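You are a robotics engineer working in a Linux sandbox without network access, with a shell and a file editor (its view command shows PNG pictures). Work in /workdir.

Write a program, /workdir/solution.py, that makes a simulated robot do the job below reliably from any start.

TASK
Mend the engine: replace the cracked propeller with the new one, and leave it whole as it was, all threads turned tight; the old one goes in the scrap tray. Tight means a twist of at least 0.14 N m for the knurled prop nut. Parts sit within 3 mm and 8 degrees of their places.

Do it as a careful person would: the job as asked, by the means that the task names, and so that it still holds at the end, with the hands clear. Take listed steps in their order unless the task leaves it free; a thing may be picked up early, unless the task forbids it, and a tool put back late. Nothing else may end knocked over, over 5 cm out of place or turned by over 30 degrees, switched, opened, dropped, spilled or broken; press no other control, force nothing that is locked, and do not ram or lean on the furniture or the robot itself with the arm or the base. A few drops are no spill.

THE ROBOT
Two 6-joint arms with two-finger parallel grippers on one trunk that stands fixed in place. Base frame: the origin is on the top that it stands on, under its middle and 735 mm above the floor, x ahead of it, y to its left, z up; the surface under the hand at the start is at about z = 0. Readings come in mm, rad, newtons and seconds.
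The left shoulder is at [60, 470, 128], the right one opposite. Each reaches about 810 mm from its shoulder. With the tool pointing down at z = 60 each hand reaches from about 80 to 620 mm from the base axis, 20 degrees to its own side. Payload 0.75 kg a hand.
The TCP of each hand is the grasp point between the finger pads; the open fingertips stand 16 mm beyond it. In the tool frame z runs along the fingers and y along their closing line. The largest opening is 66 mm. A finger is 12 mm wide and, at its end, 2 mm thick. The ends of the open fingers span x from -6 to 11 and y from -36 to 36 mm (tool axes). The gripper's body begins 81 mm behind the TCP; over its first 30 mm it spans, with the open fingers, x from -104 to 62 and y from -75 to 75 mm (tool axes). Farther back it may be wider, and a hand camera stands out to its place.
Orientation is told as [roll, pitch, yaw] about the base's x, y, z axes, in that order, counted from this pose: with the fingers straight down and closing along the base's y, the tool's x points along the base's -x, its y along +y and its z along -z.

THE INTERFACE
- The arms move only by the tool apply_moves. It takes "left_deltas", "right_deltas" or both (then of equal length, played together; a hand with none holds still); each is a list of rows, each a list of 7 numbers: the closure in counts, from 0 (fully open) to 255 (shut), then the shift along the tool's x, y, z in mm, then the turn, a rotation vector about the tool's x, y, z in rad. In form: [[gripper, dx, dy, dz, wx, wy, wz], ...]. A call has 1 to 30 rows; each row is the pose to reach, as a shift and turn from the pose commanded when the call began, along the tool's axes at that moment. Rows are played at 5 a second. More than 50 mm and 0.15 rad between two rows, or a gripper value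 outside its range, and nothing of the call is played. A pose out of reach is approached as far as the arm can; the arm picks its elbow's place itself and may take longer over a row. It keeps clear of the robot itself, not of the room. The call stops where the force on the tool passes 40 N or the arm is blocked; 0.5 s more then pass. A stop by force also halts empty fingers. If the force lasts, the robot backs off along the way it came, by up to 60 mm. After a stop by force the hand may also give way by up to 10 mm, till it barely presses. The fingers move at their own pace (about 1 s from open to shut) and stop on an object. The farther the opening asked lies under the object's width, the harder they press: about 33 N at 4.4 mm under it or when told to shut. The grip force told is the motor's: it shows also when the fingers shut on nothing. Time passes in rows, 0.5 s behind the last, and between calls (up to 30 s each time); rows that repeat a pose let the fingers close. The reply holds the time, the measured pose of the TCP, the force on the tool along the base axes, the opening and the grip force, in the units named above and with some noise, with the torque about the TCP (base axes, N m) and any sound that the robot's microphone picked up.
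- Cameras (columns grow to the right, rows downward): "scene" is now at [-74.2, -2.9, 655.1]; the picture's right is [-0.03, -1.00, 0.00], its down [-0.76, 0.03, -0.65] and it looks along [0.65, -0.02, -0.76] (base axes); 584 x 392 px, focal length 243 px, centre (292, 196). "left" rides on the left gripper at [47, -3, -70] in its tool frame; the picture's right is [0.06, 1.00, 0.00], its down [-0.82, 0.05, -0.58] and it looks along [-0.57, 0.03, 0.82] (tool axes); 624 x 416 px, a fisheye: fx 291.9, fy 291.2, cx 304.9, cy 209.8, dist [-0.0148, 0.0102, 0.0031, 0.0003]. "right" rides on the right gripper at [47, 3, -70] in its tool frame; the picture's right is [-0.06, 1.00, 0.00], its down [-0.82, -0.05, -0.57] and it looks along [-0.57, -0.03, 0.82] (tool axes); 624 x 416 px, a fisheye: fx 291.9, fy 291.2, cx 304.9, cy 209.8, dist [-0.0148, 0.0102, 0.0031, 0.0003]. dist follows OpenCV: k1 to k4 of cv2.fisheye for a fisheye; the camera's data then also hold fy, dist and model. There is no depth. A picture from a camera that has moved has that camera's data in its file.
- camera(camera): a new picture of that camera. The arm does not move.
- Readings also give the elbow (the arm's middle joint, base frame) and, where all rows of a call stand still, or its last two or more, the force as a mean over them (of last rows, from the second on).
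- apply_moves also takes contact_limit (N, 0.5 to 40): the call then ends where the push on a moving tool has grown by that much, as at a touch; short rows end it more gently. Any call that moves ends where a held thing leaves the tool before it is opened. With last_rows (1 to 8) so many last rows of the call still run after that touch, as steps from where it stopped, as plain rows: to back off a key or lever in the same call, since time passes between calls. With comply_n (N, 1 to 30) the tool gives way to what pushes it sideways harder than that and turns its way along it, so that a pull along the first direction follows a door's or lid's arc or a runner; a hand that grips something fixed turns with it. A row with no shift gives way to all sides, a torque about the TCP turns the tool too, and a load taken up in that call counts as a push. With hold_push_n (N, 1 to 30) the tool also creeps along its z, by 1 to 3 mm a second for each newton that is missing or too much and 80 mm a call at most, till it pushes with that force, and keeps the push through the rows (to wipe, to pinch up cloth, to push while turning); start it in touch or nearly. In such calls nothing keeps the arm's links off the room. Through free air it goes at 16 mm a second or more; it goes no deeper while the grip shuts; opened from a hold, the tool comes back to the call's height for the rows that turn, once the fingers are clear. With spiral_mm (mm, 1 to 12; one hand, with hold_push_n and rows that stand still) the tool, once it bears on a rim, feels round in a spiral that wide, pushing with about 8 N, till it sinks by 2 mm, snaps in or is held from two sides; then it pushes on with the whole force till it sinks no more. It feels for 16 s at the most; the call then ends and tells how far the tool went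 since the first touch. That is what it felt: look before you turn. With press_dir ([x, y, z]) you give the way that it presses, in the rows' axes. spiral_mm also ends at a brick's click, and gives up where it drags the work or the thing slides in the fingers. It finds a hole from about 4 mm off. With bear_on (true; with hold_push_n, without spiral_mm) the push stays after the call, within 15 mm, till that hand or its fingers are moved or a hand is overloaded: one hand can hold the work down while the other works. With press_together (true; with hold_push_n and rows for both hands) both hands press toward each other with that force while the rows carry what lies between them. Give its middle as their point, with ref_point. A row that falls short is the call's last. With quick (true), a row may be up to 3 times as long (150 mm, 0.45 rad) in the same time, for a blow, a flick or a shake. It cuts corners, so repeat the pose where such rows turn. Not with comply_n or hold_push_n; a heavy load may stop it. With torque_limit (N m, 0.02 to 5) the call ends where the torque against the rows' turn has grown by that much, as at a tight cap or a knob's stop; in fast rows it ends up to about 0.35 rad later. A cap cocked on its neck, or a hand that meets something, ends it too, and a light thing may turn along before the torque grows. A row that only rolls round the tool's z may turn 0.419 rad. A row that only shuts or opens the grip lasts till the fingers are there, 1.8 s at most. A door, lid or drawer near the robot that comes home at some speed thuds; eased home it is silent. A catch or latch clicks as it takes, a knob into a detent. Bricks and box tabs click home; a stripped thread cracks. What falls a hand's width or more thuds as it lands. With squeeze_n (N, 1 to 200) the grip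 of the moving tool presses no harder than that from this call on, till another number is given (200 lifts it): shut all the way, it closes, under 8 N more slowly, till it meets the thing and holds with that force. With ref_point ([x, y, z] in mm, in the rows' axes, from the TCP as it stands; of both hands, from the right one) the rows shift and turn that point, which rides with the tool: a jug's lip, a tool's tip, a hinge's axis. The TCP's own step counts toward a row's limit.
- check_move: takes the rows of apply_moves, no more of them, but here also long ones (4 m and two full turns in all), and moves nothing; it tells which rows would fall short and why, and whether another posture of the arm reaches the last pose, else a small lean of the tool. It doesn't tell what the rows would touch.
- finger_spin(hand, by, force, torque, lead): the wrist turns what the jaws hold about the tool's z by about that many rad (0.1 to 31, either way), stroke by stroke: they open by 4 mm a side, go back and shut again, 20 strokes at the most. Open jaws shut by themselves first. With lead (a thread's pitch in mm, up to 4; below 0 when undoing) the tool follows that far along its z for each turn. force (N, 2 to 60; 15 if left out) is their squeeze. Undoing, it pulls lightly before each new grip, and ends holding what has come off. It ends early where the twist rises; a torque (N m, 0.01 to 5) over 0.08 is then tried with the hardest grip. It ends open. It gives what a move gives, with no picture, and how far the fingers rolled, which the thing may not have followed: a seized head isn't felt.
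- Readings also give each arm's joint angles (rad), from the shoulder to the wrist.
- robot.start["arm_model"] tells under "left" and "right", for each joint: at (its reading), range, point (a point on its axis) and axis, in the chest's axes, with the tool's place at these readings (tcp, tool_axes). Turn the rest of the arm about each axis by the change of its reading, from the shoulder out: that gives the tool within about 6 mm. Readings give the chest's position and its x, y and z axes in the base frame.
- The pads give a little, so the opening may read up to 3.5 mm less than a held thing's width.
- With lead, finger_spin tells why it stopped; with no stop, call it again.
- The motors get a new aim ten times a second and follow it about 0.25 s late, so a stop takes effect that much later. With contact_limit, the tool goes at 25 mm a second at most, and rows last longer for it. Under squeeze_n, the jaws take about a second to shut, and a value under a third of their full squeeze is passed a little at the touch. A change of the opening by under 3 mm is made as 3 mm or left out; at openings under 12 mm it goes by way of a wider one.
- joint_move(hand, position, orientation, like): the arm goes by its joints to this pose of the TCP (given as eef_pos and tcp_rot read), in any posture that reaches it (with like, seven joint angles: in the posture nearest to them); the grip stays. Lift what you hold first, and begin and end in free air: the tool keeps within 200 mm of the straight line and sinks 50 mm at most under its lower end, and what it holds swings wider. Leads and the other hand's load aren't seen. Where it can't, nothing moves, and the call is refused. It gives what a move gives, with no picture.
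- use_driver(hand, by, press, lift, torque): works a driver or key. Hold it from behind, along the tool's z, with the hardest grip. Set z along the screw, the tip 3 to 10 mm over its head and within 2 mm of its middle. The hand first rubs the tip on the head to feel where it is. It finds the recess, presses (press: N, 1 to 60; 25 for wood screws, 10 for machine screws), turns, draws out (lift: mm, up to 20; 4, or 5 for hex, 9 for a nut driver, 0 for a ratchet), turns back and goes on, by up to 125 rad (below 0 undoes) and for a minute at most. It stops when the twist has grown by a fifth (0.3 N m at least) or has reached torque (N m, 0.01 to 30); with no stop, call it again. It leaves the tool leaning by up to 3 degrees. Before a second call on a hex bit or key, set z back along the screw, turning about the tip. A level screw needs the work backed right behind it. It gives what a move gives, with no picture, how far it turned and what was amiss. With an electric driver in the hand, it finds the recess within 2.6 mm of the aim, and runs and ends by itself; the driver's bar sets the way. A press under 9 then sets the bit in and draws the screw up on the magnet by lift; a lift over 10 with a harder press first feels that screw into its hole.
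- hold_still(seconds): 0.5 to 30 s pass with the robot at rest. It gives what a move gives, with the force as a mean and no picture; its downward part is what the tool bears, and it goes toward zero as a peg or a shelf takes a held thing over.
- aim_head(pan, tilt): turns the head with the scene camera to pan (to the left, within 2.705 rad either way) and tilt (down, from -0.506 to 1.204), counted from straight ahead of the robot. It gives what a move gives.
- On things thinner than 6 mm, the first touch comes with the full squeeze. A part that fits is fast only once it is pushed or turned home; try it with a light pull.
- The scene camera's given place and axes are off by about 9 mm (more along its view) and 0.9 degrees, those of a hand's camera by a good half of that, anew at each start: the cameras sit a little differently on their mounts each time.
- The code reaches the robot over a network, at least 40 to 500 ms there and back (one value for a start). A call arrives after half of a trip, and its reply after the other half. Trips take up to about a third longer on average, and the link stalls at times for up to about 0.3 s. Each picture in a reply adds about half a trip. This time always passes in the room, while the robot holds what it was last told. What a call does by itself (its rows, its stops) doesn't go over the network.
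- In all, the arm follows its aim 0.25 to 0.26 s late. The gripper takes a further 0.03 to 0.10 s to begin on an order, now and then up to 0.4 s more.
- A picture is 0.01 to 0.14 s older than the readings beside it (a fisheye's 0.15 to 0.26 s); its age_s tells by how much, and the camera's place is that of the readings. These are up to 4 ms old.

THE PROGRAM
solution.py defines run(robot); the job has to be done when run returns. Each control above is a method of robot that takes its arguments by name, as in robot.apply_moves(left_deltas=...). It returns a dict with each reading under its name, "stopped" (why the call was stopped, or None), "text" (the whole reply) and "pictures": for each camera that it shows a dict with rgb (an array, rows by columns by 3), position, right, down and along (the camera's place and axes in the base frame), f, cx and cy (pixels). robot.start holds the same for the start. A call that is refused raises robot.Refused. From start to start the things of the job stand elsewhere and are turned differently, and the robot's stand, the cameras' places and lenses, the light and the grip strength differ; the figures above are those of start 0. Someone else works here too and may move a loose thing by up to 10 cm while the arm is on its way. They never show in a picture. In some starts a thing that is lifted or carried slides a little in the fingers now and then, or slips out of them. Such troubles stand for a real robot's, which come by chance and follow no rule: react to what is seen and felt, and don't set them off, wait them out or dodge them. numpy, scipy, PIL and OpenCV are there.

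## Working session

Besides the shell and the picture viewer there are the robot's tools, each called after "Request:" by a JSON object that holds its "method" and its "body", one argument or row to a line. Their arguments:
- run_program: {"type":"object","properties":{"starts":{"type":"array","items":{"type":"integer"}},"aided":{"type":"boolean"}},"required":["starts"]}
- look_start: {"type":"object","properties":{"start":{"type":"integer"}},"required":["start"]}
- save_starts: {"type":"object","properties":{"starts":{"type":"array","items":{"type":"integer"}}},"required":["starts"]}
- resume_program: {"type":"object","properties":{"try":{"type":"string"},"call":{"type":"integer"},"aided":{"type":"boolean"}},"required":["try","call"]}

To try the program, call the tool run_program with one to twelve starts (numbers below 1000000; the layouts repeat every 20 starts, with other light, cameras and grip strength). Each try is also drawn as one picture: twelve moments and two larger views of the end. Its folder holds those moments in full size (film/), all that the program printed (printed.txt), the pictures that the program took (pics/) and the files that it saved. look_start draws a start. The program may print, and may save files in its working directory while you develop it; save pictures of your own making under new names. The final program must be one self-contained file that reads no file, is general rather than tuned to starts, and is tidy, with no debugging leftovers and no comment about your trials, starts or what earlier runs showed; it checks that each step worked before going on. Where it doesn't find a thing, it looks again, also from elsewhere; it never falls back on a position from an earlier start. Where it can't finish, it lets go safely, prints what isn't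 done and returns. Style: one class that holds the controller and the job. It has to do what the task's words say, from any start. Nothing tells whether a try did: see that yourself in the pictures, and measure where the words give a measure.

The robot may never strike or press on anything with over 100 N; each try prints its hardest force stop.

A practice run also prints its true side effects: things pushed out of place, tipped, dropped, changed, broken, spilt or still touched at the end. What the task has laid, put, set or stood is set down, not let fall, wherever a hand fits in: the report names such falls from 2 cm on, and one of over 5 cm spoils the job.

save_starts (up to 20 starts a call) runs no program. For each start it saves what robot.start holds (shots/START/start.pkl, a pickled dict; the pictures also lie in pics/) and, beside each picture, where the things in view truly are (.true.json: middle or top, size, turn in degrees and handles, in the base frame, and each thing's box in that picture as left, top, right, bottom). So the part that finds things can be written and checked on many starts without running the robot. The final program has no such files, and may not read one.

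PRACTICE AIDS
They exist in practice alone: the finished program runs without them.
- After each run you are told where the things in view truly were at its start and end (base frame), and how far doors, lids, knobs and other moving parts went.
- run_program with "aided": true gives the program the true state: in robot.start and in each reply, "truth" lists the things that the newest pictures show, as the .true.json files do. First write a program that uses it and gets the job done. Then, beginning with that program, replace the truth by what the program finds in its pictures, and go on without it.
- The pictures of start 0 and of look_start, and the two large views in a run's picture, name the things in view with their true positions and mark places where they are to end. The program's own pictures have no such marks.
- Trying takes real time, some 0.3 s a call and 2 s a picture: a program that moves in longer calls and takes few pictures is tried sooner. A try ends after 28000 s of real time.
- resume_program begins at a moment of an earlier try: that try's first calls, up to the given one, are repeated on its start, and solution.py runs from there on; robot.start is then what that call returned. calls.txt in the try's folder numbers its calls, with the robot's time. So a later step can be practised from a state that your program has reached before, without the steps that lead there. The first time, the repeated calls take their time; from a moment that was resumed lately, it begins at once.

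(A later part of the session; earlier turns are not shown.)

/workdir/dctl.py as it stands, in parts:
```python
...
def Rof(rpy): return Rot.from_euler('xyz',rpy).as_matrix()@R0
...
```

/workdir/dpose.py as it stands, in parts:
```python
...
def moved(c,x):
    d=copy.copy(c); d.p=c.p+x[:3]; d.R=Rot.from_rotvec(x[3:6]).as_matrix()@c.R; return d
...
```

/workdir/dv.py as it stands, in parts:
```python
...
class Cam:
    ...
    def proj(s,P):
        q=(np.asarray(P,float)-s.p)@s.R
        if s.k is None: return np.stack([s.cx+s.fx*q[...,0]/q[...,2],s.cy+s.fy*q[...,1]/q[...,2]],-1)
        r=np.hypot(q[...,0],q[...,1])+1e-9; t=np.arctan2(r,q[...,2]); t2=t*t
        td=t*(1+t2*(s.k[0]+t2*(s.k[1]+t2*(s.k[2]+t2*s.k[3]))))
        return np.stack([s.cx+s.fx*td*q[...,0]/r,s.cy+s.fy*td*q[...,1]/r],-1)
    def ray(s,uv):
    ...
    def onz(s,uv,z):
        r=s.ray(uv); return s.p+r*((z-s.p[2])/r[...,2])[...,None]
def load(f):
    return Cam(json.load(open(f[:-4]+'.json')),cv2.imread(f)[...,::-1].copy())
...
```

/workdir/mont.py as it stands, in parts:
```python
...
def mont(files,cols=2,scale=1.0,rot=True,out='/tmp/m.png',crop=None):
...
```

View /tmp/m.png

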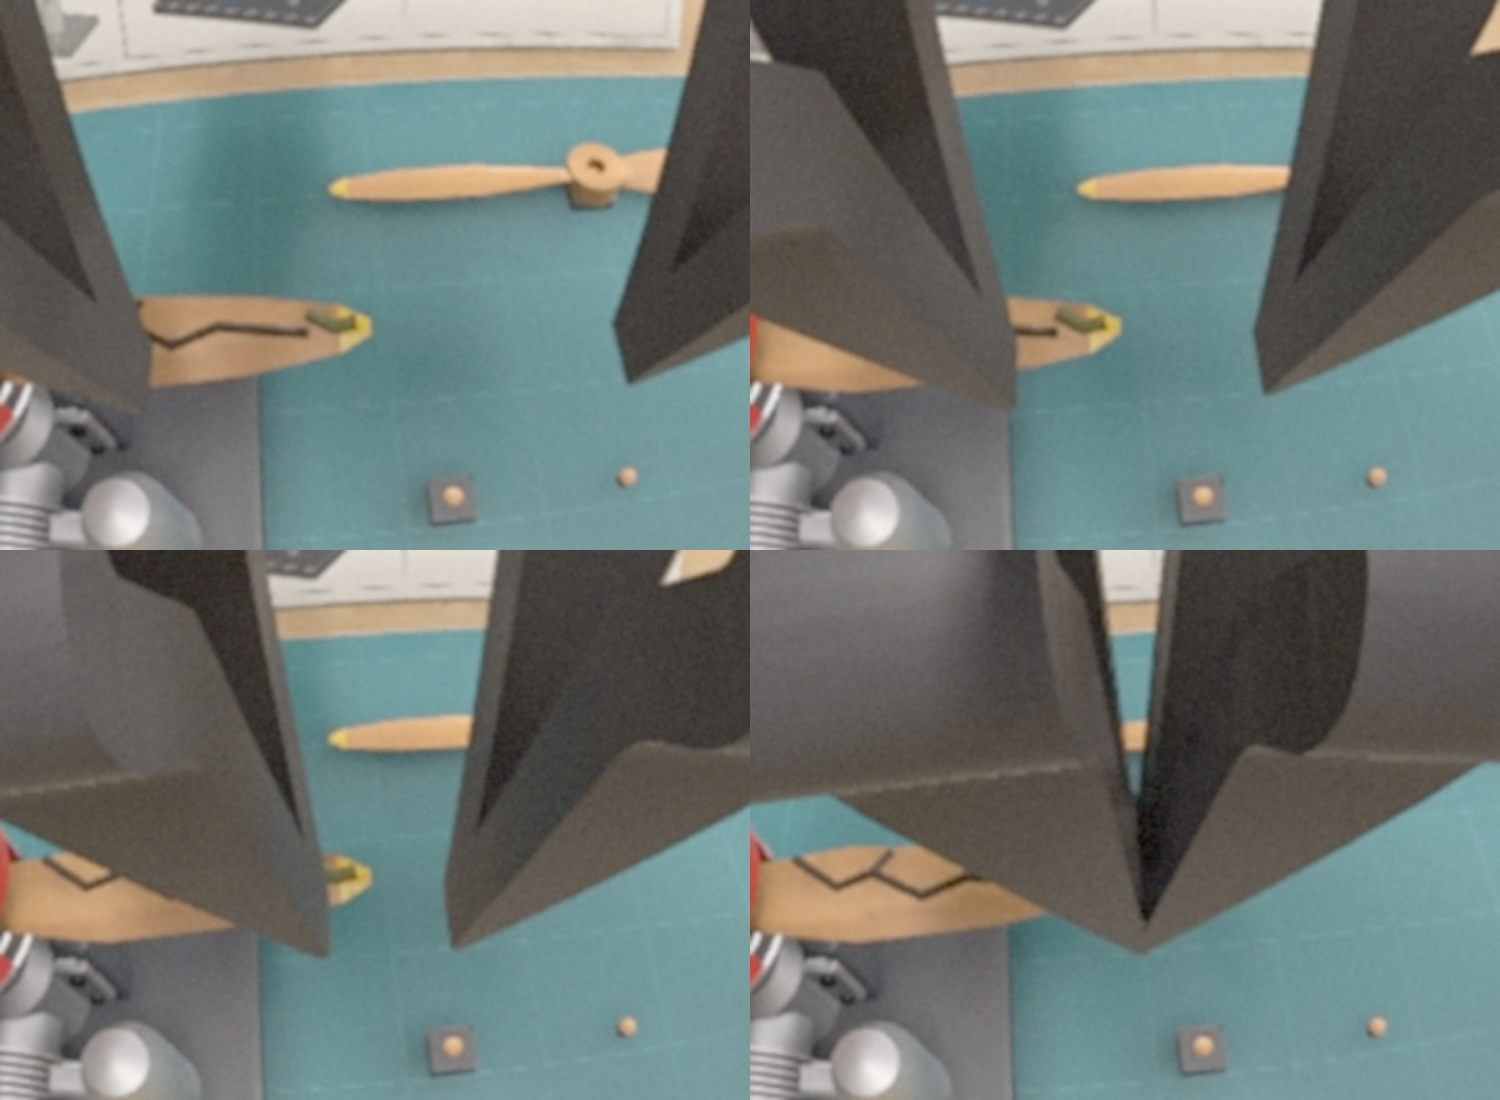

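```bash
cd /workdir; cat > t8.py <<'E'
from dctl import *
from dpose import *
from mont import mont
from scipy.sparse import lil_matrix
def toolcam(pc,o,h):
    c=Cam(pc); R=Rof(o[h+'_tcp_rot']); c.p=R.T@(c.p-o[h+'_eef_pos']); c.R=R.T@c.R; return c
views=[]
for s in range(20):
    st=pickle.load(open(f'shots/{s}/start.pkl','rb'))
    for k,h in enumerate(['left','right']): views.append([2*s+k,toolcam(st['pictures'][h],st,h),66.])
for h in (0,1):
    print(np.mean([v[1].p for v in views[h::2]],0),np.std([v[1].p for v in views[h::2]],0),np.mean([v[1].R for v in views[h::2]],0).T.round(4).tolist(),np.std([v[1].R for v in views[h::2]],0).max(), np.std([[v[1].fx,v[1].cx,v[1].cy] for v in views[h::2]],0))
L=pickle.load(open('runs/004_start0/log.pkl','rb'))
P=[e for e in L if e[0]=='pic']
for i in (26,27,28,30,33,37):
    c=toolcam(P[i][2],P[i][3],'right'); c.p=views[1][1].p;c.R=views[1][1].R; views.append([1,c,P[i][3]['right_opening']])
pickle.dump(views,open('/tmp/fv.pkl','wb'))
c=views[1][1]
fl=lambda u,v:np.array([623-u,415-v])
for n,uv in dict(A=(230.8,239.2),B=(228.4,266),A2=(415.6,229.2),B2=(421.2,253.6)).items(): print(n,c.onz(fl(*uv),16))
for n,uv in dict(C=(178,100),C2=(455.2,100)).items():
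    r=c.ray(fl(*uv)); y=33*np.sign(r[1]); print(n,c.p+r*(y-c.p[1])/r[1])
for n,uv in dict(D=(170,248),D2=(470,232.8)).items(): print(n,c.onz(fl(*uv),0),c.onz(fl(*uv),-10))
E
python3 t8.py
```

```text
[ 47.363  -2.862 -70.101] [0.316 0.139 0.274] [[0.0598, 0.9982, 0.0001], [-0.8167, 0.049, -0.5749], [-0.5739, 0.0343, 0.8182]] 0.001331274675586034 [0. 0. 0.]
[ 47.513   2.812 -69.352] [0.31  0.299 0.181] [[-0.0596, 0.9982, -0.0001], [-0.8168, -0.0488, -0.5749], [-0.5739, -0.0341, 0.8182]] 0.0013270701619363915 [0. 0. 0.]
A [ 0.502 29.331 16.   ]
B [10.498 29.272 16.   ]
A2 [  0.299 -34.755  16.   ]
B2 [  9.867 -34.581  16.   ]
C [-10.741  33.    -33.233]
C2 [ -5.065 -33.    -34.325]
D [11.857 42.939  0.   ] [ 17.024  37.062 -10.   ]
D2 [ 11.935 -45.359   0.   ] [ 17.091 -38.484 -10.   ]
```

```bash
cd /workdir; cat > t9.py <<'E'
from dctl import *
from dpose import *
from mont import mont
from scipy.sparse import lil_matrix
views=pickle.load(open('/tmp/fv.pkl','rb'))
for v in views:
    k=v[0]%2; sg=1 if k else -1
    v[1].p=np.array([47.45,2.85*sg,-69.35 if k else -70.1]); R=np.array([[-0.0597*sg,.9982,0],[-.8168,-.0489*sg,-.5749],[-.5739,-.0342*sg,.8182]]).T
    u,_,vt=np.linalg.svd(R); v[1].R=u@vt
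# lines: each two points for +y finger, y counted from the pad
G0=np.array([[-0.5,0,12, -8,0,-33],[1.5,0,16,8.5,0,16],[10.2,1.,15,15,16,-10]],float)
def pts(G,side,op,n=(14,5,12)):
    out=[]
    for i,g in enumerate(G):
        a,b=g[:3].copy(),g[3:].copy()
        for p in(a,b): p[1]=side*(p[1]+op/2)
        out.append((a,b,np.linspace(0,1,n[i])))
    return out
def meas(c,G,op,W):
    img=cv2.GaussianBlur(c.rgb.astype(np.float32),(0,0),.7); res=[]
    for side in(1,-1):
        mid=c.proj(np.array([5,side*(op/2+3),0.]))
        for i,(a,b,t) in enumerate(pts(G,side,op)):
            P=a+t[:,None]*(b-a); uv=c.proj(P); d=c.proj(P+(b-a)*.01)-uv; d/=np.linalg.norm(d,axis=1,keepdims=True)
            nn=d[:,::-1]*[1,-1]
            ref={0:[0,-side,0],1:[0,-side,0],2:[1,0,0]}[i]
            if ((c.proj(P+ref)-uv)*nn).sum()<0: nn=-nn
            s=np.arange(-W-3,W+3.01,.5)
            g=uv[:,None,None]+s[None,:,None,None]*nn[:,None,None]+np.arange(-2,3)[None,None,:,None]*d[:,None,None]
            g=g.astype(np.float32).reshape(len(t),-1,2)
            pr=cv2.remap(img,g[...,0],g[...,1],cv2.INTER_LINEAR).reshape(len(t),len(s),5,3).mean(2).max(2)
            for j in range(len(t)):
                dd=np.gradient(pr[j]); sc=dd/(pr[j]+10)
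                k=6+sc[6:-6].argmax()
                if dd[k]<2.5 or pr[j,k-6]>75: continue
                k=k-2+dd[k-2:k+3].argmax()
                w=np.clip(dd[k-4:k+5]-.5*dd[k],0,None)
                e=uv[j]+nn[j]*(w@s[k-4:k+5])/w.sum()
                res.append((*(c.ray(e)@c.R),side,i,*e))
    return np.array(res)
def resid(c,G,op,m):
    r=np.zeros(len(m)); q=m[:,:3]@c.R.T
    for side in(1,-1):
        for i,(a,b,t) in enumerate(pts(G,side,op)):
            k=(m[:,3]==side)&(m[:,4]==i); n=np.cross(a-c.p,b-c.p); r[k]=c.fx*q[k]@n/np.linalg.norm(n)
    return r
if __name__=='__main__':
    X=np.zeros((40,6)); G=G0.copy(); SIG=np.array([3,3,3,.008,.008,.008])
    free=[(0,0),(0,1),(0,3),(0,4),(1,1),(1,4),(2,0),(2,1),(2,3),(2,4)]
    for W in(25,12,6,4,3):
        M=[meas(moved(c,X[i]*SIG),G,op,W) for i,c,op in views]
        def f(x):
            g=G.copy()
            for k,ij in enumerate(free): g[ij]=x[k]
            Y=x[len(free):].reshape(40,6)
            return np.r_[np.concatenate([resid(moved(c,Y[i]*SIG),g,op,m) for (i,c,op),m in zip(views,M)])/(W/8),Y.ravel()*.7]
        N=sum(map(len,M)); S=lil_matrix((N+240,len(free)+240)); S[:N,:len(free)]=1;k=0
        for (i,c,op),m in zip(views,M): S[k:k+len(m),len(free)+6*i:len(free)+6*i+6]=1;k+=len(m)
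        for k in range(240): S[N+k,len(free)+k]=1
        r=least_squares(f,np.r_[[G[ij] for ij in free],X.ravel()],jac_sparsity=S,loss='soft_l1',max_nfev=30)
        for k,ij in enumerate(free): G[ij]=r.x[k]
        X=r.x[len(free):].reshape(40,6); print(W,N,np.median(abs(r.fun[:N]))*W/8); 
    print(G); print((X*SIG).mean(0),(X*SIG).std(0),X[1]*SIG)
    ims=[]
    for k in(1,2,24,41,42,33):
        i,c,op=views[k]; d=moved(c,X[i]*SIG); im=cv2.resize(np.uint8(255*(c.rgb[...,::-1]/255.)**.6),None,fx=2,fy=2,interpolation=cv2.INTER_CUBIC)
        for side in(1,-1):
            for a,b,t in pts(G,side,op):
                for u in d.proj(a+t[:,None]*(b-a)): cv2.circle(im,np.int32(u*2+1),1,(0,0,255),-1)
        ims.append(im[::-1,::-1][130:620,260:1020])
    mont(ims,2)
    pickle.dump((G,X*SIG),open('/tmp/fing.pkl','wb'))
E
time python3 t9.py
```

```text
25 2568 0.3958918596738468
12 2655 0.14622654459917328
6 2644 0.09233889166921143
4 2630 0.07642540318424361
3 2610 0.07227127385743168
[[ -2.957   0.152  12.    -19.686   4.911 -33.   ]
 [  1.5    -0.056  16.      8.5    -0.043  16.   ]
 [  8.193   2.3    15.     13.307  12.75  -10.   ]]
[-0.003  0.911 -0.324  0.001 -0.     0.001] [4.13  3.009 4.814 0.007 0.005 0.006] [-0.783  2.38  -3.169  0.001  0.007  0.003]
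real	0m23.629s
user	0m23.312s
sys	0m0.395s
```

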